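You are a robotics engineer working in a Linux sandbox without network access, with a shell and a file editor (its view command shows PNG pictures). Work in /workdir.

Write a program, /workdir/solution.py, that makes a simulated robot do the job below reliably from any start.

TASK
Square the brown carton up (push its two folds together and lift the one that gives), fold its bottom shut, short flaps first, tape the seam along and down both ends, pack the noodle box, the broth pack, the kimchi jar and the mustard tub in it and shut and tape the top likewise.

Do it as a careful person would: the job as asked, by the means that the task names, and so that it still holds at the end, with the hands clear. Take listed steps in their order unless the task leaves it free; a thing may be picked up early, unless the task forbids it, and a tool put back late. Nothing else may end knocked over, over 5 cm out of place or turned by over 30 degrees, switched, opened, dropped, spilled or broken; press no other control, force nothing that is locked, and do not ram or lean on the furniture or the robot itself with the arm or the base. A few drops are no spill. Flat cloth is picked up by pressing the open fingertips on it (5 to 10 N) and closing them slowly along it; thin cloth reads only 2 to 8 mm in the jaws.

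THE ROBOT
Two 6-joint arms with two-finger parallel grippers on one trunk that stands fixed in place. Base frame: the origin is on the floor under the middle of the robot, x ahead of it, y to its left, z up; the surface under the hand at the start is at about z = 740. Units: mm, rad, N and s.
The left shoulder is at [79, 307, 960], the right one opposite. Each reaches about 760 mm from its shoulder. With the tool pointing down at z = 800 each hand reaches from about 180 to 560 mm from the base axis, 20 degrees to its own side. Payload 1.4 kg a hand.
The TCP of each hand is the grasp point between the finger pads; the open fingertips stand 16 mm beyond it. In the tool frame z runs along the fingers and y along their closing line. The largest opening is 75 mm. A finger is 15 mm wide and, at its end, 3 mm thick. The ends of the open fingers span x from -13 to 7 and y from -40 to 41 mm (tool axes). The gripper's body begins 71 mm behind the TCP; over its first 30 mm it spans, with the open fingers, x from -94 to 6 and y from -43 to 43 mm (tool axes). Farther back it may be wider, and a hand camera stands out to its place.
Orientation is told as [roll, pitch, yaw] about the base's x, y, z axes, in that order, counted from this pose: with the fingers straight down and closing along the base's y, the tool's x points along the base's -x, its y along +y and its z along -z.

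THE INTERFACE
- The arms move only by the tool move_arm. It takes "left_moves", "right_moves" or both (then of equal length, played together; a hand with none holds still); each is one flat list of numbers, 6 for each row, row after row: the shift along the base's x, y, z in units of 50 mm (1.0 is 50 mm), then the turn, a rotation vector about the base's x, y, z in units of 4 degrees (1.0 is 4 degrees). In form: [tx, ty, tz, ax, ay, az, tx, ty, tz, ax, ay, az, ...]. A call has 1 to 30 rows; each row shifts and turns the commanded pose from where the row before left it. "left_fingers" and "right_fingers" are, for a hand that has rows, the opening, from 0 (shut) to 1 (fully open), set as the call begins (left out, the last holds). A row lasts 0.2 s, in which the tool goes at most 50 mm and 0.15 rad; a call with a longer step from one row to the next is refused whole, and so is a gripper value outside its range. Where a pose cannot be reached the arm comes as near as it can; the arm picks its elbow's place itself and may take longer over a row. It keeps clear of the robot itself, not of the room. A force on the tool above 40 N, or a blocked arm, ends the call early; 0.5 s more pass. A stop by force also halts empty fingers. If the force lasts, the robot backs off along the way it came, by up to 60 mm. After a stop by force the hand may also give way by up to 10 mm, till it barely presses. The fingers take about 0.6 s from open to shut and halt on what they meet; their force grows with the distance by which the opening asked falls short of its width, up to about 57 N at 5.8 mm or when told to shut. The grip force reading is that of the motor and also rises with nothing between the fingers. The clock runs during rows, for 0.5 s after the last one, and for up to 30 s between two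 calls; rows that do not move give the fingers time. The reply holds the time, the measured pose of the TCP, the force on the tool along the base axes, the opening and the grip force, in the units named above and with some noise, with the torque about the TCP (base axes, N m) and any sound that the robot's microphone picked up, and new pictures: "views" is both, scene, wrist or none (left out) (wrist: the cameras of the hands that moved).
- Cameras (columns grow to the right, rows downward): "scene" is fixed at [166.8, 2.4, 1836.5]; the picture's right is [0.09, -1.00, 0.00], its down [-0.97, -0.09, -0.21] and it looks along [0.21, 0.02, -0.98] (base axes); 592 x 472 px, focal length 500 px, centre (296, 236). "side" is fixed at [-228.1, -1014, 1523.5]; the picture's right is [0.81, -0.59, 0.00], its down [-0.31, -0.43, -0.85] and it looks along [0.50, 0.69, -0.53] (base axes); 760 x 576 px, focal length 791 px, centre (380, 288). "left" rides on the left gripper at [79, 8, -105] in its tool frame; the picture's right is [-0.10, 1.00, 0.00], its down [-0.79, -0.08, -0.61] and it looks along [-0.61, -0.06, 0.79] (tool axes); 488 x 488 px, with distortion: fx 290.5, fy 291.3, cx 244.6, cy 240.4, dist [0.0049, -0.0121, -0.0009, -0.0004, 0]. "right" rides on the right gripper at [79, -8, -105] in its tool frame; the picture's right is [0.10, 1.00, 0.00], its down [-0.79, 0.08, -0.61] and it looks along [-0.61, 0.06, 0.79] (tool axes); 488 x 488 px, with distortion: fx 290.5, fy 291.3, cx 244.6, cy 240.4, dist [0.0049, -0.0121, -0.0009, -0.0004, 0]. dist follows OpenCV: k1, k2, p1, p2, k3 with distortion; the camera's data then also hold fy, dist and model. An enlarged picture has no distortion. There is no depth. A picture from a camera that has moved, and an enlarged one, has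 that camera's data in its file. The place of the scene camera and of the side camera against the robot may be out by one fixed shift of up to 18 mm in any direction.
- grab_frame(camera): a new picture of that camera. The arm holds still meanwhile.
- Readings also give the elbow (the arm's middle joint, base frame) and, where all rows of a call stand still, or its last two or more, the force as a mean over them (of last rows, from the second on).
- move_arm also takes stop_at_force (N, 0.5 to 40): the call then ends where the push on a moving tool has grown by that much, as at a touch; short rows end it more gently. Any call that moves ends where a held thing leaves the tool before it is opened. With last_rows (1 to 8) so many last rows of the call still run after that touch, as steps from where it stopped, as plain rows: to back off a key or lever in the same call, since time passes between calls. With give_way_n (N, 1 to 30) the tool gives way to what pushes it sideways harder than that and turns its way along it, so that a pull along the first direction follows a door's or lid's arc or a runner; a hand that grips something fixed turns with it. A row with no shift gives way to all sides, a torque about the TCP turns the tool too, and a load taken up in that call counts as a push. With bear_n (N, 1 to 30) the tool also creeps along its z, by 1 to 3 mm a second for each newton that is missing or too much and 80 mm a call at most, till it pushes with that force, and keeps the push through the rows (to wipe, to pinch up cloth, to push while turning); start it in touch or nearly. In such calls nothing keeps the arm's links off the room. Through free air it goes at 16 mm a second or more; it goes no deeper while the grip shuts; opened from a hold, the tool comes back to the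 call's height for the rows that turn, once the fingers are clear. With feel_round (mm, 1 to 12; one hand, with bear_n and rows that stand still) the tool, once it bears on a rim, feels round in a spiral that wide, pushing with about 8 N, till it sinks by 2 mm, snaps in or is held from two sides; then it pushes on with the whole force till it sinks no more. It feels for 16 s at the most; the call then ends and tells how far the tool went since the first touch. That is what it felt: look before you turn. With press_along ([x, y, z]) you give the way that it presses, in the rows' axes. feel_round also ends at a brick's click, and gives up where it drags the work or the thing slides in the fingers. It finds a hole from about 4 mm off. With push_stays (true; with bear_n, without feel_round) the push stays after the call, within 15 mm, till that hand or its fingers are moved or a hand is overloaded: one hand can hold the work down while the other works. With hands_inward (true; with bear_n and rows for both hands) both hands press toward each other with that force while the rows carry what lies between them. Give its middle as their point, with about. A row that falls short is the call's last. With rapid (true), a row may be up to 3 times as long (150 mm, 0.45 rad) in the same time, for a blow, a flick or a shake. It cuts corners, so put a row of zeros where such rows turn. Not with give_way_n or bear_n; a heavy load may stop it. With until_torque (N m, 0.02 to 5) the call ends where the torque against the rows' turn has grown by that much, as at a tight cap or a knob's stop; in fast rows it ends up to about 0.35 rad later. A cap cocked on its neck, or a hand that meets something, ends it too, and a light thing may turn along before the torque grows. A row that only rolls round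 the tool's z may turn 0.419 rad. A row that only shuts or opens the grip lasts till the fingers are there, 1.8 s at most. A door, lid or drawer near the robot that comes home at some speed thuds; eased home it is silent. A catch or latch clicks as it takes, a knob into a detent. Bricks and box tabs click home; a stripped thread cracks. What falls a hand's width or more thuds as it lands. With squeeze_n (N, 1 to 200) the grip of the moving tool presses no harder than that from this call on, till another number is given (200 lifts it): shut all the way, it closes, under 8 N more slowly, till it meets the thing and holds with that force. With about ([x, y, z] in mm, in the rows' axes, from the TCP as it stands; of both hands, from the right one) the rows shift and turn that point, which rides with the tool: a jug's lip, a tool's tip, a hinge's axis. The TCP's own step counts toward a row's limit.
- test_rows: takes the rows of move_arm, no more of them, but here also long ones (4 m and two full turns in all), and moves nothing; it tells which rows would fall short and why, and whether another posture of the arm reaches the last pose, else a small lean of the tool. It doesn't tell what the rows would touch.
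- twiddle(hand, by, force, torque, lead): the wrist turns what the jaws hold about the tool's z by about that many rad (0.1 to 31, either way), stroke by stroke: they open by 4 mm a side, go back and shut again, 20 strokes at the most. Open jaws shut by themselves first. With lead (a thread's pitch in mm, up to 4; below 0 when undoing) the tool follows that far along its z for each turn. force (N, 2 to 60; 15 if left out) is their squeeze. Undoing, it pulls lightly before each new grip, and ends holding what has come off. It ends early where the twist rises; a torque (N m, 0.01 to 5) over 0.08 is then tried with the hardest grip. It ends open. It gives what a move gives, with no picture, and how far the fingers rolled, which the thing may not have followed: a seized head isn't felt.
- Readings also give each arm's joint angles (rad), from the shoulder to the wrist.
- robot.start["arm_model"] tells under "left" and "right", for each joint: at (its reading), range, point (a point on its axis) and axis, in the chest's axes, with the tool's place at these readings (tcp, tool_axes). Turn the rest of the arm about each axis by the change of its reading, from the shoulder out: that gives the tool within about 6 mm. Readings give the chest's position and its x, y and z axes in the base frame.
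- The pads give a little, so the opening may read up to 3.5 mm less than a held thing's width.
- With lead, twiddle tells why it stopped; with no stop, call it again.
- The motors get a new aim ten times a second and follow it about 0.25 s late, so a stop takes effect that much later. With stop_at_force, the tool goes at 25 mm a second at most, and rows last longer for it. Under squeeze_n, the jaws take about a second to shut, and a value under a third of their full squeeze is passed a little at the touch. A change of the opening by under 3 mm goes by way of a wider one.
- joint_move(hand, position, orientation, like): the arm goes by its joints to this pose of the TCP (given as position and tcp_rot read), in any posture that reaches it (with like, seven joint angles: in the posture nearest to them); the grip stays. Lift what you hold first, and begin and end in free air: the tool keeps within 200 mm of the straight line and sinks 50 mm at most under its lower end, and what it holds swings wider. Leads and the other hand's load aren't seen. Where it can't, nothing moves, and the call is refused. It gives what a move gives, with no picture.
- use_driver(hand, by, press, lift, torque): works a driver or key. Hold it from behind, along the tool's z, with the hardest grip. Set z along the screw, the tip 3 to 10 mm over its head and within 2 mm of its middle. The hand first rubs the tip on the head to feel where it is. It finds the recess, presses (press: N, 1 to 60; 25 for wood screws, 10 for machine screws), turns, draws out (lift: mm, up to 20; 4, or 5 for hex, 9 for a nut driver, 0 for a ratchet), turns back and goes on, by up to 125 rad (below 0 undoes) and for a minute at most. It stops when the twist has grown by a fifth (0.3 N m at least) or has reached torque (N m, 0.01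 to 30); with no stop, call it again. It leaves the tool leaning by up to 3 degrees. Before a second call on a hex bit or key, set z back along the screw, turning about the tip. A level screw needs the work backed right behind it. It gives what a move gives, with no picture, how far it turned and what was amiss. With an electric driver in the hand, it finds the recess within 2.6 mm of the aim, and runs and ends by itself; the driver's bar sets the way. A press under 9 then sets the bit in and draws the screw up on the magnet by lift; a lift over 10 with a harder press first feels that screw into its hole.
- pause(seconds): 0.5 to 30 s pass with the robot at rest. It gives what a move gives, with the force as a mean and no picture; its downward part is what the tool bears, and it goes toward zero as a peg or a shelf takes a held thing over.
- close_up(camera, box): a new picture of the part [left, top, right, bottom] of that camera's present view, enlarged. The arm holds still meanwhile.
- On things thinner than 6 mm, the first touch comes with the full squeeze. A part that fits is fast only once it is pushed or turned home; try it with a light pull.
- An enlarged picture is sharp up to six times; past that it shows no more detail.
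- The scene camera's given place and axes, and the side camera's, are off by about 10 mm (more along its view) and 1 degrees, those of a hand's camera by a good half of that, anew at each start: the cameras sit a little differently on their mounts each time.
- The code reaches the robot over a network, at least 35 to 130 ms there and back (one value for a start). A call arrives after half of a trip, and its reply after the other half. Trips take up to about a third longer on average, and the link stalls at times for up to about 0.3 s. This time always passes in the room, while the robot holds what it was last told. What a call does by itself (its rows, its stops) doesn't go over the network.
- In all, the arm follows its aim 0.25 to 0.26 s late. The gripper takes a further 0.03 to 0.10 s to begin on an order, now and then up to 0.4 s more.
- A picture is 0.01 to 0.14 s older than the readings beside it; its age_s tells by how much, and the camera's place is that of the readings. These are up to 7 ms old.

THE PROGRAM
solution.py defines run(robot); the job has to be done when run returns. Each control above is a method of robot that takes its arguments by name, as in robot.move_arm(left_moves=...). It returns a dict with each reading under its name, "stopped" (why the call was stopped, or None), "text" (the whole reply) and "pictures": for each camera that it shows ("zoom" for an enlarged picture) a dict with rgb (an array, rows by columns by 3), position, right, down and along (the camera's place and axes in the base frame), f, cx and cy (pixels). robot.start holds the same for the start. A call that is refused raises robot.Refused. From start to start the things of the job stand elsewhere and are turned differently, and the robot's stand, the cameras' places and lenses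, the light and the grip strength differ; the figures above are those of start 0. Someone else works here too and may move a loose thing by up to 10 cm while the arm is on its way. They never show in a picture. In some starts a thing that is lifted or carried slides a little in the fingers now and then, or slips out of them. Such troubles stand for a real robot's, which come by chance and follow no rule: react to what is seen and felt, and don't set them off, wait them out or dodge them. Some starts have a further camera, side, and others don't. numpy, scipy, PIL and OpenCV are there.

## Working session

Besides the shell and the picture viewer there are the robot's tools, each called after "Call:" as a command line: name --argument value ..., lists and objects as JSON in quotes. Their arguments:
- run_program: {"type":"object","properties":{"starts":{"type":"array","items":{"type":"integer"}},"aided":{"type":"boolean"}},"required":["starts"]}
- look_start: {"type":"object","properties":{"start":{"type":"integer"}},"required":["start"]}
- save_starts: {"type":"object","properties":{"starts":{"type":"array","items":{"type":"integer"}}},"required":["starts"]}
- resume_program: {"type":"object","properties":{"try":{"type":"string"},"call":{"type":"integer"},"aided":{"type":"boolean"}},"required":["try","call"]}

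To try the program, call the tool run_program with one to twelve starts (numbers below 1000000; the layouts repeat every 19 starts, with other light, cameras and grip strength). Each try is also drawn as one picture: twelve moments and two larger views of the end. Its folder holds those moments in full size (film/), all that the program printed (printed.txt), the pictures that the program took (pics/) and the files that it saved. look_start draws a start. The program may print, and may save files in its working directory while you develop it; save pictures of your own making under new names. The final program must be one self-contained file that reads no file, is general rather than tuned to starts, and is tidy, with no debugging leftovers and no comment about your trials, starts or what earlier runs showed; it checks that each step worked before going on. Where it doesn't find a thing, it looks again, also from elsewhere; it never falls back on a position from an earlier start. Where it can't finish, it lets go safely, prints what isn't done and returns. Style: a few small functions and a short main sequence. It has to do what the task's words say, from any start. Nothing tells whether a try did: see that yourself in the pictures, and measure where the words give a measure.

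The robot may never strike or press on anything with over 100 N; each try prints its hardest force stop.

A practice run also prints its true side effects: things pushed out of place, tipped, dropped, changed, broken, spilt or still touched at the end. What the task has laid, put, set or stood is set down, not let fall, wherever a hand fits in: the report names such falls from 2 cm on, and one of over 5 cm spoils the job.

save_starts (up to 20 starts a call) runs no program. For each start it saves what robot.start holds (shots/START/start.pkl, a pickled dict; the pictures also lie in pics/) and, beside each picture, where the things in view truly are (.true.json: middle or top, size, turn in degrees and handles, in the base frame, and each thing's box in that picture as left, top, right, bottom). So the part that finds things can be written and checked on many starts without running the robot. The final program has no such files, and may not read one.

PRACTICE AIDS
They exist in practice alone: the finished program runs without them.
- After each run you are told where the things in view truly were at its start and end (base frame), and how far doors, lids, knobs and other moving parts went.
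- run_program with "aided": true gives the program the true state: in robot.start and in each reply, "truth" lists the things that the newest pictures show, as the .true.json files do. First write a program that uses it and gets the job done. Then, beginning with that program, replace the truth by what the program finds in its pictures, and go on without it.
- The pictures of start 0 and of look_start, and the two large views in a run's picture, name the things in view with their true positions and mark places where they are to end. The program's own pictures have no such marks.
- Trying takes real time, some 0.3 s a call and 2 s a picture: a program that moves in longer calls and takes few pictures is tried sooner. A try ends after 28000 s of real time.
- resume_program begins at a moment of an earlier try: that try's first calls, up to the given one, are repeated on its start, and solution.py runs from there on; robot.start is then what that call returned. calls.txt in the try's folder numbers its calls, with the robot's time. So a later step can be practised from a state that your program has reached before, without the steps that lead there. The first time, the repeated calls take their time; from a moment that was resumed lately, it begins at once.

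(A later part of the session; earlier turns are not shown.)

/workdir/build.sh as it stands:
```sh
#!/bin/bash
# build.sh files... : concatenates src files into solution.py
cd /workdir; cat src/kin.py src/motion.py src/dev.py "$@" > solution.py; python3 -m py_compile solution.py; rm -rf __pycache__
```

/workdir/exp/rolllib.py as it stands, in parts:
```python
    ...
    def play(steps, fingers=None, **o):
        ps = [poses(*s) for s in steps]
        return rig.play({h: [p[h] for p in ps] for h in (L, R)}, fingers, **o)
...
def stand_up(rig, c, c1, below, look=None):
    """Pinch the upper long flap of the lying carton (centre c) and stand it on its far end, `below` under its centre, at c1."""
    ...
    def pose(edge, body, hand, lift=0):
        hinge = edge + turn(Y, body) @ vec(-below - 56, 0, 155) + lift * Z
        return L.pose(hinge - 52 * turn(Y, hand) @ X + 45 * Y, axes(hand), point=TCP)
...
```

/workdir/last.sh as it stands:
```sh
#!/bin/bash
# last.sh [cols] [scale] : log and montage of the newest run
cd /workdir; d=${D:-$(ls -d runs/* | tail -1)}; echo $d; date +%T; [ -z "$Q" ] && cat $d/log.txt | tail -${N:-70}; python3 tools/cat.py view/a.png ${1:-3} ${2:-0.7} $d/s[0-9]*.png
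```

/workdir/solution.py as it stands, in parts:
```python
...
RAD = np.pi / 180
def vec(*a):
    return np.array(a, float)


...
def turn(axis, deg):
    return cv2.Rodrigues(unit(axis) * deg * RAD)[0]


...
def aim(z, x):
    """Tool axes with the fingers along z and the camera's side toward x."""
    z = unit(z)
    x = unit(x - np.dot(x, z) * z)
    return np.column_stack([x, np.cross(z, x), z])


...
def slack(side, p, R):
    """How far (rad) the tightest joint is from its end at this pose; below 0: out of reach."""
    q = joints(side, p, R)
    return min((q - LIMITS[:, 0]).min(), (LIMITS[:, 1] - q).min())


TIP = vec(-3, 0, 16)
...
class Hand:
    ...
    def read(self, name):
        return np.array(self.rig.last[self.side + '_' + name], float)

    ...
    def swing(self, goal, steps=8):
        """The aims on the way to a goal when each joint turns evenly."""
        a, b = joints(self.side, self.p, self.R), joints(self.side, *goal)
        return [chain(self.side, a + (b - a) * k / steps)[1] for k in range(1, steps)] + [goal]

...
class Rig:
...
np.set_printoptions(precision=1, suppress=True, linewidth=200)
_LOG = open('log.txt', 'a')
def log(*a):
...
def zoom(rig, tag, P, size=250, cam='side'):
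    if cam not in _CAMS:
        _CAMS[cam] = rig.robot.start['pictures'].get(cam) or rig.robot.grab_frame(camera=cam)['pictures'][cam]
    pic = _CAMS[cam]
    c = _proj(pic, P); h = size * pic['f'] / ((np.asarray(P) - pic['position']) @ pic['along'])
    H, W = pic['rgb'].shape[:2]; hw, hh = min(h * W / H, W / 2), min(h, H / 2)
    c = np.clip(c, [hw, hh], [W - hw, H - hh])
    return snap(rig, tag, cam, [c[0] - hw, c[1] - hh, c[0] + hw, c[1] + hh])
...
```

View /workdir/view/a.png

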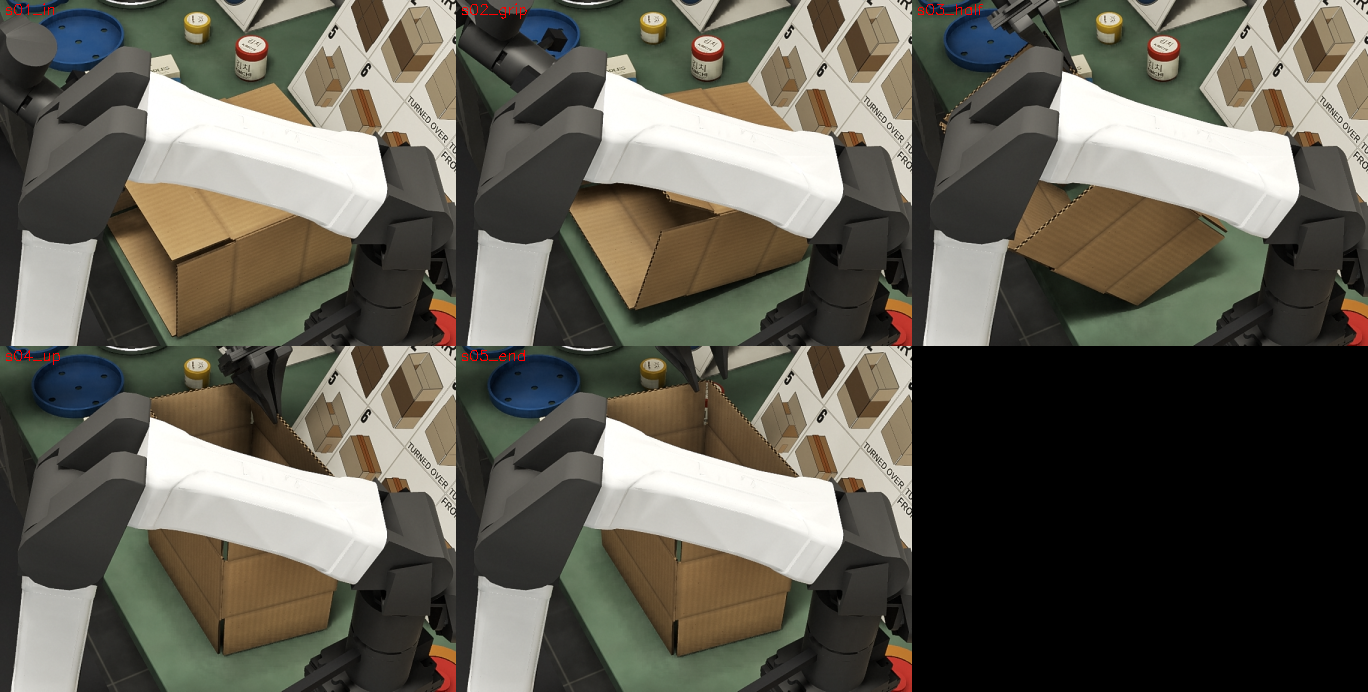

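```bash
cd /workdir
cat > exp/flaplib.py <<'E'
def lean(inward, phi, theta=90, spin=0):
    a = turn(Y, theta) @ X
    z = np.cos(phi * RAD) * a + np.sin(phi * RAD) * inward
    return turn(z, spin) @ aim(z, a)

def both(rig, f, steps, fingers=None, **o):
    return rig.play({h: [f(h, s, *k) for k in steps] for h, s in ((rig.left, 1), (rig.right, -1))}, fingers, **o)

def short_flaps(rig, top, deep=135, look=None):
    def at(h, s, deg, r=58):
        P = top + vec(0, s * (110 - r * np.sin(deg * RAD)), -4 + r * np.cos(deg * RAD))
        P += 4 * vec(0, s * np.cos(deg * RAD), np.sin(deg * RAD))
        return h.pose(P, lean(-s * Y, np.interp(deg, (30, 100), (45, 36)), 78))
    rig.play({h: h.swing(at(h, s, -35, 110)) for h, s in ((rig.left, 1), (rig.right, -1))}, {rig.left: 0, rig.right: 0})
    both(rig, at, [(-25, 65), (0,), (20,), (40,)], speed=80)
    if look: look('s40')
    both(rig, at, [(65,), (90,)], speed=80)
    if look: look('s90')
    both(rig, at, [(110,), (deep,)], speed=80)
    if look: look('sdeep')
    rig.robot.pause(seconds=3)
    both(rig, at, [(90,), (45,), (10, 110)], speed=120)
    if look: look('sfree')

def long_flaps(rig, top, deep=100, look=None):
    def at(h, s, deg, r=55):
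        P = top + vec(s * (75 - r * np.sin(deg * RAD)), s * 15, r * np.cos(deg * RAD))
        P += 6 * vec(s * np.cos(deg * RAD), 0, np.sin(deg * RAD))
        return h.pose(P, lean(-s * Y, 55, 85))
    both(rig, at, [(-15, 115), (-25, 62)])
    both(rig, at, [(0,), (20,), (45,)], speed=80)
    if look: look('l45')
    both(rig, at, [(70,), (90,)], speed=80)
    if look: look('l90')
    both(rig, at, [(deep,)], speed=80)
    if look: look('ldeep')
    rig.robot.pause(seconds=3)
    both(rig, at, [(70,), (40,), (15, 100)], speed=120)
    if look: look('lfree')
E
cat > exp/f1.py <<'E'
def run(robot):
    rig = Rig(robot); L, R = rig.left, rig.right
    def look(tag):
        T, _ = zoom(rig, tag, (405, -96, 930), 150, 'scene')
    top = vec(405, -96, 927)
    short_flaps(rig, top, 135, look)
    long_flaps(rig, top, 110, look)
E
./build.sh exp/flaplib.py exp/f1.py; cat > /tmp/g.py <<'E'
exec(open('solution.py').read().replace("open('log.txt', 'a')","None"))
for cx,cy in ((405,-96),(440,-160)):
 for side,s in (('left',1),('right',-1)):
  for th in (65,78,90):
    print(cx,side,th,['%.2f'%slack(side,vec(cx,cy,927)+P-lean(-s*Y,phi,th)@TIP,lean(-s*Y,phi,th)) for P,phi in ((vec(0,s*175,90),45),(vec(0,s*110,55),45),(vec(0,s*55,0),37),(vec(0,s*70,-40),36),(vec(s*105,s*15,110),55),(vec(s*80,s*15,55),55),(vec(s*20,s*15,0),55))])
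E
python3 /tmp/g.py
```

```text
405 left 65 ['0.93', '1.08', '1.19', '1.07', '0.71', '0.97', '1.04']
405 left 78 ['0.67', '0.91', '0.99', '1.12', '0.31', '0.80', '0.92']
405 left 90 ['0.40', '0.66', '0.73', '0.86', '-0.21', '0.49', '0.80']
405 right 65 ['0.14', '0.46', '0.76', '0.72', '0.77', '0.68', '0.70']
405 right 78 ['0.08', '0.45', '0.76', '0.71', '0.66', '0.67', '0.65']
405 right 90 ['-0.16', '0.19', '0.53', '0.65', '0.45', '0.61', '0.60']
440 left 65 ['1.00', '1.14', '1.04', '1.18', '-0.21', '0.60', '1.09']
440 left 78 ['0.71', '0.88', '0.75', '0.92', '-0.21', '0.15', '0.88']
440 left 90 ['0.42', '0.60', '0.39', '0.61', '-0.21', '-0.21', '0.64']
440 right 65 ['-0.10', '0.18', '0.52', '0.47', '0.48', '0.48', '0.48']
440 right 78 ['-0.16', '0.21', '0.52', '0.48', '0.32', '0.48', '0.49']
440 right 90 ['-0.45', '-0.06', '0.34', '0.46', '0.10', '0.31', '0.47']
```

```bash
cd /workdir; cat exp/flaplib.py exp/f1.py; ls runs | tail -5
```

```text
def lean(inward, phi, theta=90, spin=0):
    a = turn(Y, theta) @ X
    z = np.cos(phi * RAD) * a + np.sin(phi * RAD) * inward
    return turn(z, spin) @ aim(z, a)

def both(rig, f, steps, fingers=None, **o):
    return rig.play({h: [f(h, s, *k) for k in steps] for h, s in ((rig.left, 1), (rig.right, -1))}, fingers, **o)

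def short_flaps(rig, top, deep=135, look=None):
    def at(h, s, deg, r=58):
        P = top + vec(0, s * (110 - r * np.sin(deg * RAD)), -4 + r * np.cos(deg * RAD))
        P += 4 * vec(0, s * np.cos(deg * RAD), np.sin(deg * RAD))
        return h.pose(P, lean(-s * Y, np.interp(deg, (30, 100), (45, 36)), 78))
    rig.play({h: h.swing(at(h, s, -35, 110)) for h, s in ((rig.left, 1), (rig.right, -1))}, {rig.left: 0, rig.right: 0})
    both(rig, at, [(-25, 65), (0,), (20,), (40,)], speed=80)
    if look: look('s40')
    both(rig, at, [(65,), (90,)], speed=80)
    if look: look('s90')
    both(rig, at, [(110,), (deep,)], speed=80)
    if look: look('sdeep')
    rig.robot.pause(seconds=3)
    both(rig, at, [(90,), (45,), (10, 110)], speed=120)
    if look: look('sfree')

def long_flaps(rig, top, deep=100, look=None):
    def at(h, s, deg, r=55):
        P = top + vec(s * (75 - r * np.sin(deg * RAD)), s * 15, r * np.cos(deg * RAD))
        P += 6 * vec(s * np.cos(deg * RAD), 0, np.sin(deg * RAD))
        return h.pose(P, lean(-s * Y, 55, 85))
    both(rig, at, [(-15, 115), (-25, 62)])
    both(rig, at, [(0,), (20,), (45,)], speed=80)
    if look: look('l45')
    both(rig, at, [(70,), (90,)], speed=80)
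    if look: look('l90')
    both(rig, at, [(deep,)], speed=80)
    if look: look('ldeep')
    rig.robot.pause(seconds=3)
    both(rig, at, [(70,), (40,), (15, 100)], speed=120)
    if look: look('lfree')
def run(robot):
    rig = Rig(robot); L, R = rig.left, rig.right
    def look(tag):
        T, _ = zoom(rig, tag, (405, -96, 930), 150, 'scene')
    top = vec(405, -96, 927)
    short_flaps(rig, top, 135, look)
    long_flaps(rig, top, 110, look)
032_start6
033_start6
034_start6
035_start6
036_start6
```

```bash
cd /workdir; cat src/kin.py src/motion.py src/dev.py; cat lg.sh build.sh
```

```text
import numpy as np
import cv2
from scipy.spatial.transform import Rotation

TABLE = 740.0
X, Y, Z = np.eye(3)
DOWN = np.diag([-1.0, 1.0, -1.0])
RAD = np.pi / 180


def vec(*a):
    return np.array(a, float)


def unit(v):
    return np.asarray(v, float) / np.linalg.norm(v)


def turn(axis, deg):
    return cv2.Rodrigues(unit(axis) * deg * RAD)[0]


def rotvec(R):
    return Rotation.from_matrix(R).as_rotvec()


def aim(z, x):
    """Tool axes with the fingers along z and the camera's side toward x."""
    z = unit(z)
    x = unit(x - np.dot(x, z) * z)
    return np.column_stack([x, np.cross(z, x), z])


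SHOULDER = {'left': vec(60, 300, 960), 'right': vec(60, -300, 960)}
LINKS = [(Z, 20 * X), (Y, 264 * Z), (Y, 252.2 * Z), (Y, 73.9 * Z), (X, 0 * Z), (Z, vec(44, 0, 166.3))]
LIMITS = np.array([[-2.5, 2.5], [-1.536, 2.06], [0.21, 2.814], [-1.296, 1.776], [-1.536, 1.536], [-2.06, 2.06]])


def chain(side, q):
    """Axis and place of each joint, and the tool's pose, at these joint angles."""
    p, R, hinges = SHOULDER[side], np.eye(3), []
    for (axis, link), angle in zip(LINKS, q):
        hinges.append((R @ axis, p))
        R = R @ turn(axis, angle / RAD)
        p = p + R @ link
    return hinges, (p, R)


def joints(side, p, R):
    """The six joint angles for a tool pose, elbow up; the arm is stretched where the pose is too far."""
    w = p - R @ LINKS[5][1] - SHOULDER[side]
    azimuth = np.arctan2(w[1], w[0])
    L = turn(Z, -azimuth / RAD) @ R
    pitch = np.arctan2(L[0, 2], L[2, 2]) % (2 * np.pi)
    r = np.hypot(w[0], w[1]) - 20 - 73.9 * np.sin(pitch)
    h = w[2] - 73.9 * np.cos(pitch)
    bend = np.arccos(np.clip((r * r + h * h - 264.0 ** 2 - 252.2 ** 2) / (2 * 264.0 * 252.2), -1, 1))
    lift = np.arctan2(r, h) - np.arctan2(252.2 * np.sin(bend), 264.0 + 252.2 * np.cos(bend))
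    across = vec(np.cos(pitch), 0, -np.sin(pitch))
    roll = np.arctan2(-across @ L[:, 1], across @ L[:, 0])
    return vec(azimuth, lift, bend, pitch - lift - bend, -np.arcsin(L[1, 2]), roll)


def slack(side, p, R):
    """How far (rad) the tightest joint is from its end at this pose; below 0: out of reach."""
    q = joints(side, p, R)
    return min((q - LIMITS[:, 0]).min(), (LIMITS[:, 1] - q).min())


TIP = vec(-3, 0, 16)
TCP = vec(0, 0, 0)
STIFFNESS = vec(400, 400, 400, 13, 10.5, 10) * 1000


class Failed(Exception):
    """A step of the job could not be done."""


class Hand:
    """One arm. Its joints are springs, so it is aimed past where it is to be by what its loads bend it."""

    def __init__(self, rig, side):
        self.rig, self.side = rig, side
        self.weight, self.centre = 0.0, TCP
        self.sync()

    def read(self, name):
        return np.array(self.rig.last[self.side + '_' + name], float)

    @property
    def at(self):
        return self.read('position')

    @property
    def axes(self):
        return Rotation.from_euler('xyz', self.read('tcp_rot')).as_matrix() @ DOWN

    @property
    def force(self):
        return self.read('force')

    @property
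    def width(self):
        return float(self.read('grip_width'))

    def where(self, point=TIP):
        return self.at + self.axes @ point

    def pose(self, P, R, push=TCP, point=TIP):
        """The aim that brings a point of the tool to P, with axes R, while it pushes there with this force."""
        p = P - R @ point
        q = joints(self.side, p, R)
        hinges, (reached, _) = chain(self.side, q)
        forces = [(P, push), (p + R @ self.centre, self.weight * Z)]
        torques = vec(*[sum(axis @ np.cross(at - place, f) for at, f in forces) for axis, place in hinges])
        bent, R = chain(self.side, q + torques / STIFFNESS)[1]
        return p + bent - reached, R

    def swing(self, goal, steps=8):
        """The aims on the way to a goal when each joint turns evenly."""
        a, b = joints(self.side, self.p, self.R), joints(self.side, *goal)
        return [chain(self.side, a + (b - a) * k / steps)[1] for k in range(1, steps)] + [goal]

    def sync(self):
        """Work the aim out from the readings; right only where the tool touches nothing."""
        self.p, self.R = self.pose(self.at, self.axes, point=TCP)

    def go(self, *aims, fingers=None, **options):
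        return self.rig.play({self: list(aims)}, {self: fingers}, **options)

    def shift(self, d, **options):
        return self.go((self.p + d, self.R), **options)

    def settle(self, P, R, point=TIP, **options):
        """Bring a point of the free tool closely to P."""
        self.go(self.pose(P, R, point=point), **options)
        self.sync()
        self.go(self.pose(P, R, point=point), speed=60)

    def touch(self, d, force=4):
        """Feel along d; True where the tool met something."""
        return not self.shift(d, speed=15, stop_at_force=force)

    def leave(self, d, **options):
        """Go by d into free air."""
        self.shift(d, **options)
        self.sync()

    def grip(self, opening, rows=4, **options):
        return self.go(*[(self.p, self.R)] * rows, fingers=opening, **options)


class Rig:
    def __init__(self, robot):
        self.robot, self.last = robot, robot.start
        self.left, self.right = Hand(self, 'left'), Hand(self, 'right')

    def play(self, paths, fingers=None, speed=200.0, spin=35.0, **options):
        """Take the hands through their aims together (mm/s, degrees/s). True if nothing stopped them."""
        tracks = self.tracks(paths, speed, spin)
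        count = len(next(iter(tracks.values()))) - 1
        for first in range(0, count, 30):
            call = dict(options)
            for hand, track in tracks.items():
                part = track[first:first + 31]
                call[hand.side + '_moves'] = [float(v) for (p0, R0), (p1, R1) in zip(part, part[1:])
                                              for v in np.r_[(p1 - p0) / 50, rotvec(R1 @ R0.T) / (4 * RAD)]]
                if fingers and fingers.get(hand) is not None:
                    call[hand.side + '_fingers'] = float(np.clip(fingers[hand], 0, 1))
                hand.p, hand.R = part[-1]
            self.last = self.robot.move_arm(**call)
            stopped = self.last['stopped'] or 'out of reach' in self.last['text']
            if stopped:
                for hand in tracks:
                    hand.sync()
            TRACE(self, list(tracks))
            if stopped:
                return False
        return True

    @staticmethod
    def tracks(paths, speed, spin):
        tracks = {hand: [(hand.p, hand.R)] for hand in paths}
        for k in range(max(map(len, paths.values()))):
            legs = {hand: (tracks[hand][-1], path[min(k, len(path) - 1)]) for hand, path in paths.items()}
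            rows = max(max(np.linalg.norm(p1 - p0) / speed, np.linalg.norm(rotvec(R1 @ R0.T)) / (spin * RAD))
                       for (p0, R0), (p1, R1) in legs.values())
            rows = max(1, int(np.ceil(rows / 0.2 - 1e-6)))
            for hand, ((p0, R0), (p1, R1)) in legs.items():
                w = rotvec(R1 @ R0.T)
                tracks[hand] += [(p0 + (p1 - p0) * t, Rotation.from_rotvec(w * t).as_matrix() @ R0)
                                 for t in np.arange(1, rows + 1) / rows]
        return tracks


# ---- development helpers
import json, pickle
np.set_printoptions(precision=1, suppress=True, linewidth=200)
_LOG = open('log.txt', 'a')
def log(*a):
    print(*a, file=_LOG, flush=True)
def TRACE(rig, hands):
    r = rig.last
    s = ' | '.join('%s p%s e%s er%.1f F%s w%.1f sl%.2f' % (h.side[0], np.round(h.at).astype(int), np.round(h.at - h.p), np.linalg.norm(rotvec(h.axes @ h.R.T)) / RAD, np.round(h.force), h.width, slack(h.side, h.p, h.R)) for h in hands)
    log('  t%.1f' % r['t'], s, ('STOP ' + str(r['stopped'])[:110]) if r['stopped'] else '')
    extra = [l for l in r['text'].split('\n') if any(k in l for k in ('sound', 'short', 'heard', 'slid', 'click', 'thud'))]
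    if extra: log('     !', ' / '.join(extra)[:250])
TRUTH = {}
def truth(r):
    T = {t['name'].replace('brown carton ', ''): t for t in r.get('truth', [])}
    TRUTH.update(T)
    return T
def tlog(T, tag=''):
    s = []
    for n in ('right wall', 'left wall', 'back wall'):
        if n in T: s.append('%s=%.0f' % (n[0] + 'W', T[n]['now']))
    for e in ('bottom', 'top'):
        for n in ('left', 'right', 'front', 'back'):
            k = '%s %s flap' % (n, e)
            if k in T: s.append('%s=%.0f' % (n[0] + e[0].upper(), T[k]['now']))
    for k in T:
        if k in ('brown carton', 'red tape gun'): s.append('%s %s yaw%s tilt%s' % (k, T[k]['centre'], T[k]['yaw'], T[k]['tilt']))
        elif 'tape' in k or 'strip' in k: s.append(str(T[k]))
    log('TRUTH', tag, ' '.join(s))
def snap(rig, tag, cam='side', box=None):
    r = rig.robot.grab_frame(camera=cam) if box is None else rig.robot.close_up(camera=cam, box=[float(b) for b in box])
    pic = r['pictures']['zoom' if box is not None else cam]
    snap.n += 1
    cv2.imwrite('s%02d_%s.png' % (snap.n, tag), pic['rgb'][..., ::-1])
    T = truth(r); tlog(T, tag)
    return T, pic
snap.n = 0
def _proj(pic, P):
    d = np.asarray(P, float) - pic['position']
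    return vec(pic['cx'] + pic['f'] * (d @ pic['right']) / (d @ pic['along']), pic['cy'] + pic['f'] * (d @ pic['down']) / (d @ pic['along']))
_CAMS = {}
def zoom(rig, tag, P, size=250, cam='side'):
    if cam not in _CAMS:
        _CAMS[cam] = rig.robot.start['pictures'].get(cam) or rig.robot.grab_frame(camera=cam)['pictures'][cam]
    pic = _CAMS[cam]
    c = _proj(pic, P); h = size * pic['f'] / ((np.asarray(P) - pic['position']) @ pic['along'])
    H, W = pic['rgb'].shape[:2]; hw, hh = min(h * W / H, W / 2), min(h, H / 2)
    c = np.clip(c, [hw, hh], [W - hw, H - hh])
    return snap(rig, tag, cam, [c[0] - hw, c[1] - hh, c[0] + hw, c[1] + hh])
def tip_at(h): return h.at + h.axes @ vec(-3, 0, 16)

def wz(rig, tag, cam, P, size):
    _CAMS[cam] = rig.robot.grab_frame(camera=cam)['pictures'][cam]
    T, pic = zoom(rig, tag, P, size, cam)
    pickle.dump(pic, open(tag + '.pkl', 'wb'))
    return T
def quiet():
    global TRACE
    TRACE = lambda *a: None
#!/bin/bash
/workdir/last.sh "$@" | sed 's/ sl0.[3-9][0-9]//g; s/ sl1.[0-9]*//g; s/red tape gun/gun/; s/ e\[[^]]*\]//g; s/\.0,/,/g; s/\.0\]/]/g; s/w0.0//g; s/\. / /g; s/  */ /g; s/the force on the tool changed.*/touch/' | sed "s/ [lrfb][WBT]=-\?0\b//g" | cut -c1-${W:-170}
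#!/bin/bash
# build.sh files... : concatenates src files into solution.py
cd /workdir; cat src/kin.py src/motion.py src/dev.py "$@" > solution.py; python3 -m py_compile solution.py; rm -rf __pycache__
```

```bash
cd /workdir; sed -i 's/(45, 36)), 78))/(45, 36)), 72))/; s/lean(-s \* Y, 55, 85)/lean(-s * Y, 55, 72)/' exp/flaplib.py; ./build.sh exp/flaplib.py exp/f1.py; cat exp/gunlib.py exp/rolllib.py exp/sq.py
```

```text
ROLL, ROLLER = vec(130, 26, 0), vec(234, -35, 0)
def gun_axes(t, g):
    u = -Z*np.cos(g*RAD) - t*np.sin(g*RAD); v = Z*np.sin(g*RAD) - t*np.cos(g*RAD)
    return np.column_stack([u, v, np.cross(u, v)])
HOLD = aim(vec(0.2, 0, -1), X)
GRIP = vec(50, 0, -2)
class Gun:
    def __init__(self, R):
        self.R = R; self.hold = HOLD; self.point = HOLD.T @ (ROLLER - GRIP)
        R.weight, R.centre = 3.8, HOLD.T @ (vec(118, 10, 0) - GRIP); R.sync()
    def pose(self, P, g, push=TCP, t=Y):
        return self.R.pose(P, gun_axes(t, g) @ self.hold, push, self.point)
    def roller(self): return self.R.where(self.point)
    def true(self, T, fix=False):
        g = T['red tape gun']; H = vec(*g['handles'][0]); G = self.R.axes @ self.hold.T
        a, b = unit(G @ vec(93.7, 17.6, 0)), unit(vec(*g['centre']) - H)
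        G = Rotation.from_rotvec(np.cross(a, b)).as_matrix() @ G
        P = H + G @ ROLLER
        log('roller true', P, 'read', self.roller(), 'g %.0f' % (np.arctan2(-G[1, 0], -G[2, 0]) / RAD), 'lean %.0f' % (G[0, 0] / RAD))
        if fix: self.hold = G.T @ self.R.axes; self.point = self.R.axes.T @ (P - self.R.at)
def gun_truth(rig):
    T, _ = snap(rig, 'gun', 'right')
    g = T['red tape gun']
    return vec(*g['handles'][0]), turn(Z, g['yaw'])
def take_gun(rig):
    R = rig.right
    R.go((vec(380, -400, 930), DOWN), fingers=0.8)
    H, G = gun_truth(rig)
    N = G @ aim(-Z, -X)
    R.go((H + G @ vec(25, 0, 70), N))
    R.shift(-68 * Z, speed=80)
    R.grip(0, rows=5)
    R.shift(15 * Z, speed=40)
    c = H + G @ ROLL
    def at(a): 
        Q = turn(Z, a); return c + Q @ (R.p - c), Q @ R.R
    R.go(*[at(a) for a in range(10, 51, 10)])
    R.shift(-16 * Z, speed=40)
    R.grip(0.8); R.shift(100 * Z)
    R.go((R.p, turn(Z, -90) @ R.R), (R.p, turn(Z, -180) @ R.R), spin=42)
    H, G = gun_truth(rig)
    N = G @ HOLD
    P = H + G @ GRIP
    R.go((P + 70 * Z, N))
    R.shift(-70 * Z, speed=80)
    R.grip(0, rows=5)
    R.shift(150 * Z, speed=100)
    return Gun(R)
HALF = 113.5
def leaning(inward, phi, theta, face=1):
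    a = turn(Y, theta) @ X
    return aim(np.cos(phi * RAD) * a + np.sin(phi * RAD) * inward, face * a)

def roll(rig, c, c1, outline, spot, look=None):
    """c: wall centre before; c1: xy after; outline: corners (x, z) about the centre; spot: where the hands press"""
    L, R = rig.left, rig.right
    def poses(t, gap, force, lift):
        Q = turn(Y, t)
        z = TABLE - min((Q @ vec(x, 0, z))[2] for x, z in outline) + lift
        mid = vec(*(c[:2] + (c1[:2] - c[:2]) * t / 90), z) + Q @ spot
        return {L: L.pose(mid + (HALF + gap) * Y, leaning(-Y, 56, 36 + t), -force * Y),
                R: R.pose(mid - (HALF + gap) * Y, leaning(Y, 48, 24 + t * 0.97, -1), force * Y)}
    def play(steps, fingers=None, **o):
        ps = [poses(*s) for s in steps]
        return rig.play({h: [p[h] for p in ps] for h in (L, R)}, fingers, **o)
    first = poses(0, 50, 0, 90)
    rig.play({h: h.swing(first[h]) for h in (L, R)}, {L: 50 / 75, R: 0})
    play([(0, 20, 0, 0)])
    L.sync(); R.sync()
    play([(0, 0, 0, 0), (0, 0, 4.5, 0)], speed=40)
    if look: look('grip')
    play([(0, 0, 4.5, 10)] + [(t, 0, 4.5, 12) for t in range(9, 46, 9)], speed=100)
    if look: look('half')
    play([(t, 0, 4.5, 12) for t in range(54, 91, 9)], speed=100)
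    if look: look('air')
    play([(90, 0, 4.5, -1)], speed=30)
    play([(90, 0, 0, -1), (90, 25, 0, 0)], speed=40)
    if look: look('down')
    play([(60, 60, 0, 60)])

def stand_up(rig, c, c1, below, look=None):
    """Pinch the upper long flap of the lying carton (centre c) and stand it on its far end, `below` under its centre, at c1."""
    L = rig.left
    def axes(th):
        a = turn(Y, th) @ X
        z = unit(a - Y)
        return aim(z, a + Y)
    def pose(edge, body, hand, lift=0):
        hinge = edge + turn(Y, body) @ vec(-below - 56, 0, 155) + lift * Z
        return L.pose(hinge - 52 * turn(Y, hand) @ X + 45 * Y, axes(hand), point=TCP)
    edge = vec(c[0] + below, c[1], TABLE)
    E = edge + vec(-below - 131, 45, 155)
    P = E + turn(Y, 45) @ vec(20, 0, 26)
    back = -60 * axes(45)[:, 2]
    L.go(*L.swing(L.pose(P + back + 30 * Z, axes(45), point=TCP)), L.pose(P + back, axes(45), point=TCP), fingers=1)
    L.go(L.pose(P, axes(45), point=TCP), speed=100)
    if look: look('in')
    L.go(pose(edge, 8, 45), fingers=0, speed=70)
    if look: look('grip')
    edge1 = vec(c1[0] - 78, c1[1], TABLE)
    L.go(pose(edge, 20, 45, 5), pose(edge, 35, 48, 20), pose(edge1, 55, 68, 20), speed=120)
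    if look: look('half')
    L.go(pose(edge1, 60, 72, 0), pose(edge1, 70, 78, -1), pose(edge1, 80, 81, -1), pose(edge1, 90, 84, 0), speed=70)
    if look: look('up')
    L.grip(0.5)
    L.shift(-60 * L.R[:, 2])
LONG, SHORT, HIGH, FLAP, CARD = 220.0, 150.0, 112.0, 75.0, 3.5

def arc(side, deg):
    """Where the right fold is, from where it lay, with the carton opened by deg."""
    return SHORT * ((np.cos(2 * RAD) - np.cos(deg * RAD)) * side + (np.sin(deg * RAD) - np.sin(2 * RAD)) * Z)

def diagonal(side, deg):
    return unit((LONG + SHORT * np.cos(deg * RAD)) * side - SHORT * np.sin(deg * RAD) * Z)

def pry(rig, left_fold, side, RL, RR):
    L, R = rig.left, rig.right
    right_fold = left_fold - (LONG + SHORT) * side
    rig.play({L: [tip(left_fold + 10 * side + h * Z, RL) for h in (150, 22)], R: [tip(right_fold - 12 * side + h * Z, RR) for h in (150, 25)]}, {L: 4 / 75, R: 0})
    R.touch(-45 * Z)
    floor = R.tip[2]
    R.leave(20 * Z)
    L.touch(-45 * Z)
    L.grip(None, rows=10, bear_n=15, push_stays=True)
    P = right_fold - 12 * side
    for height in (8.3, 9.5, 7.0):
        P[2] = floor + height
        R.go(tip(P, RR), speed=60); R.settle(P, RR)
        R.touch(45 * side, 3)
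        P0 = R.tip
        R.go(tip(P0, RR, 22 * side), speed=40)
        a = R.tip @ side
        R.go(*[tip(P0 + arc(side, d), RR, 22 * diagonal(side, d)) for d in (4, 7, 12, 20)], speed=20)
        log('height', height, 'adv', R.tip @ side - a, P0, R.tip, R.force)
        if R.tip @ side - a > 5.5: return P0
        R.go(tip(P0, RR, 10 * side), tip(P0 - 10 * side, RR), speed=40)
        R.leave(15 * Z)
        P = P0 - 10 * side

def run(robot):
    rig = Rig(robot); L, R = rig.left, rig.right
    side = Y
    RL, RR = aim((0.3, -.38, -0.85), -X), aim((0.3, .38, -0.85), -X)
    P0 = pry(rig, vec(392, 75, TABLE), side, RL, RR)
    C = (392, -100, 800)
    zoom(rig, 'a20', C)
    R.go(*[tip(P0 + arc(side, d), RR, np.interp(d, (20, 40), (18, 7)) * diagonal(side, d)) for d in range(25, 71, 5)], speed=60)
    zoom(rig, 'a70', C)
    L.leave(20 * Z)
    zoom(rig, 'lift', C)
    s = -70 * side
    rig.play({L: [(L.p + s, L.R)], R: [(R.p + s, R.R)]}, speed=60)
    P0 = P0 + s
    R.go(*[tip(P0 + arc(side, d), RR, 5 * diagonal(side, d) - np.interp(d, (70, 90), (0, 8)) * Z) for d in range(75, 91, 5)], speed=60)
    zoom(rig, 'a90', C)
    L.leave(25 * side + 40 * Z); L.shift(100 * side + 120 * Z)
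    zoom(rig, 'gone', C)
    def over(d): return tip(P0 + arc(side, d), RR, -np.interp(d, (90, 140), (8, 4)) * Z + np.interp(d, (90, 140), (2.5, 0)) * side)
    R.go(*[over(d) for d in range(95, 136, 5)], speed=60)
    zoom(rig, 'a135', C)
    robot.pause(seconds=6)
    R.go(*[tip(P0 + arc(side, d), RR, -np.interp(d, (90, 135), (0, 5)) * Z) for d in range(130, 89, -5)], speed=60)
    zoom(rig, 'back', C)
    R.leave(40 * Z)
    zoom(rig, 'free', C)
```

Call:
resume_program --try "036_start6" --call 44 --aided true

```text
start 6: the program ran to its end; ended at 95 s after 21 calls; force stops 1, the hardest at 48 N; side effects: none; picture: runs/037_start6/film.png
truly, at the start (base frame, mm): brown carton middle [396.0, -35.0, 742.0], turned -90.0 degrees; noodle box middle [411.0, 259.0, 757.0], turned -8.0 degrees; brown carton inside top [346.0, -35.0, 818.0], turned -90.0 degrees; broth pack middle [429.0, 158.0, 772.0], turned -113.0 degrees; kimchi jar middle [604.0, 205.0, 770.0], turned -64.0 degrees; mustard tub middle [568.0, 332.0, 760.0], turned -113.0 degrees; brown carton front bottom flap middle [302.0, -35.0, 742.0], turned to 0.0 degrees (shut 90.0, open 0.0); brown carton left bottom flap middle [306.0, 0.0, 748.0], turned to 0.0 degrees (shut 90.0, open 0.0); brown carton back bottom flap middle [301.0, -185.0, 751.0], turned to 0.0 degrees (shut 90.0, open 0.0); brown carton left wall middle [396.0, 0.0, 748.0], turned to 2.0 degrees (shut 90.0, open 0.0); brown carton right bottom flap middle [305.0, -220.0, 744.0], turned to -0.0 degrees (shut 90.0, open 0.0); brown carton back wall middle [395.0, -185.0, 751.0], turned to 178.0 degrees (shut 90.0, open 0.0); splash pan middle [375.0, 410.0, 749.0], turned -78.0 degrees; brown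 carton right wall middle [395.0, -221.0, 744.0], turned to 2.0 degrees (shut 90.0, open 0.0); brown carton left top flap middle [486.0, -1.0, 748.0], turned to 0.0 degrees (shut 90.0, open 0.0); brown carton front top flap middle [490.0, -36.0, 742.0], turned to 0.0 degrees (shut 90.0, open 0.0)
truly, at the end (base frame, mm): brown carton middle [375.0, -97.0, 871.0], turned -79.0 degrees; noodle box middle [411.0, 259.0, 757.0], turned -8.0 degrees; brown carton inside top [450.0, -83.0, 921.0], turned -79.0 degrees; broth pack middle [432.0, 161.0, 772.0], turned -112.0 degrees; kimchi jar middle [604.0, 205.0, 770.0], turned -64.0 degrees; mustard tub middle [568.0, 332.0, 760.0], turned -113.0 degrees; brown carton front bottom flap middle [375.0, -97.0, 965.0], turned to 0.2 degrees (shut 90.0, open 0.0); brown carton back bottom flap middle [525.0, -71.0, 965.0], turned to 1.9 degrees (shut 90.0, open 0.0); brown carton left bottom flap middle [435.0, -7.0, 941.0], turned to 61.1 degrees (shut 90.0, open 0.0); brown carton right bottom flap middle [465.0, -158.0, 933.0], turned to 74.7 degrees (shut 90.0, open 0.0); brown carton back wall middle [526.0, -71.0, 871.0], turned to 91.2 degrees (shut 90.0, open 0.0); brown carton left wall middle [430.0, 26.0, 871.0], turned to 88.8 degrees (shut 90.0, open 0.0); brown carton right wall middle [472.0, -194.0, 871.0], turned to 88.8 degrees (shut 90.0, open 0.0); brown carton front top flap middle [370.0, -98.0, 778.0], turned to -7.3 degrees (shut 90.0, open 0.0); brown carton back top flap middle [527.0, -71.0, 778.0], turned to -0.1 degrees (shut 90.0, open 0.0); brown carton left top flap middle [430.0, 26.0, 781.0], turned to 0.6 degrees (shut 90.0, open 0.0)
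truly, parts that move: brown carton front bottom flap turns from 90 (shut) to 0 (open) degrees: 0 at the start, -5.6 to 4.1 on the way, 0.2 at the end; brown carton left bottom flap turns from 90 (shut) to 0 (open) degrees: 0 at the start, 0 to 107.4 on the way, 61.1 at the end; brown carton back bottom flap turns from 90 (shut) to 0 (open) degrees: 0 at the start, -28.2 to 11.2 on the way, 1.9 at the end; brown carton left wall turns from 90 (shut) to 0 (open) degrees: 2 at the start, 2 to 91.5 on the way, 88.8 at the end; brown carton right bottom flap turns from 90 (shut) to 0 (open) degrees: -0 at the start, -0 to 130.4 on the way, 74.7 at the end; brown carton back wall turns from 90 (shut) to 0 (open) degrees: 178 at the start, 88.5 to 178 on the way, 91.2 at the end; brown carton right wall turns from 90 (shut) to 0 (open) degrees: 2 at the start, 2 to 91.5 on the way, 88.8 at the end; brown carton left top flap turns from 90 (shut) to 0 (open) degrees: 0 at the start, 0 to 0.6 on the way, 0.6 at the end
```

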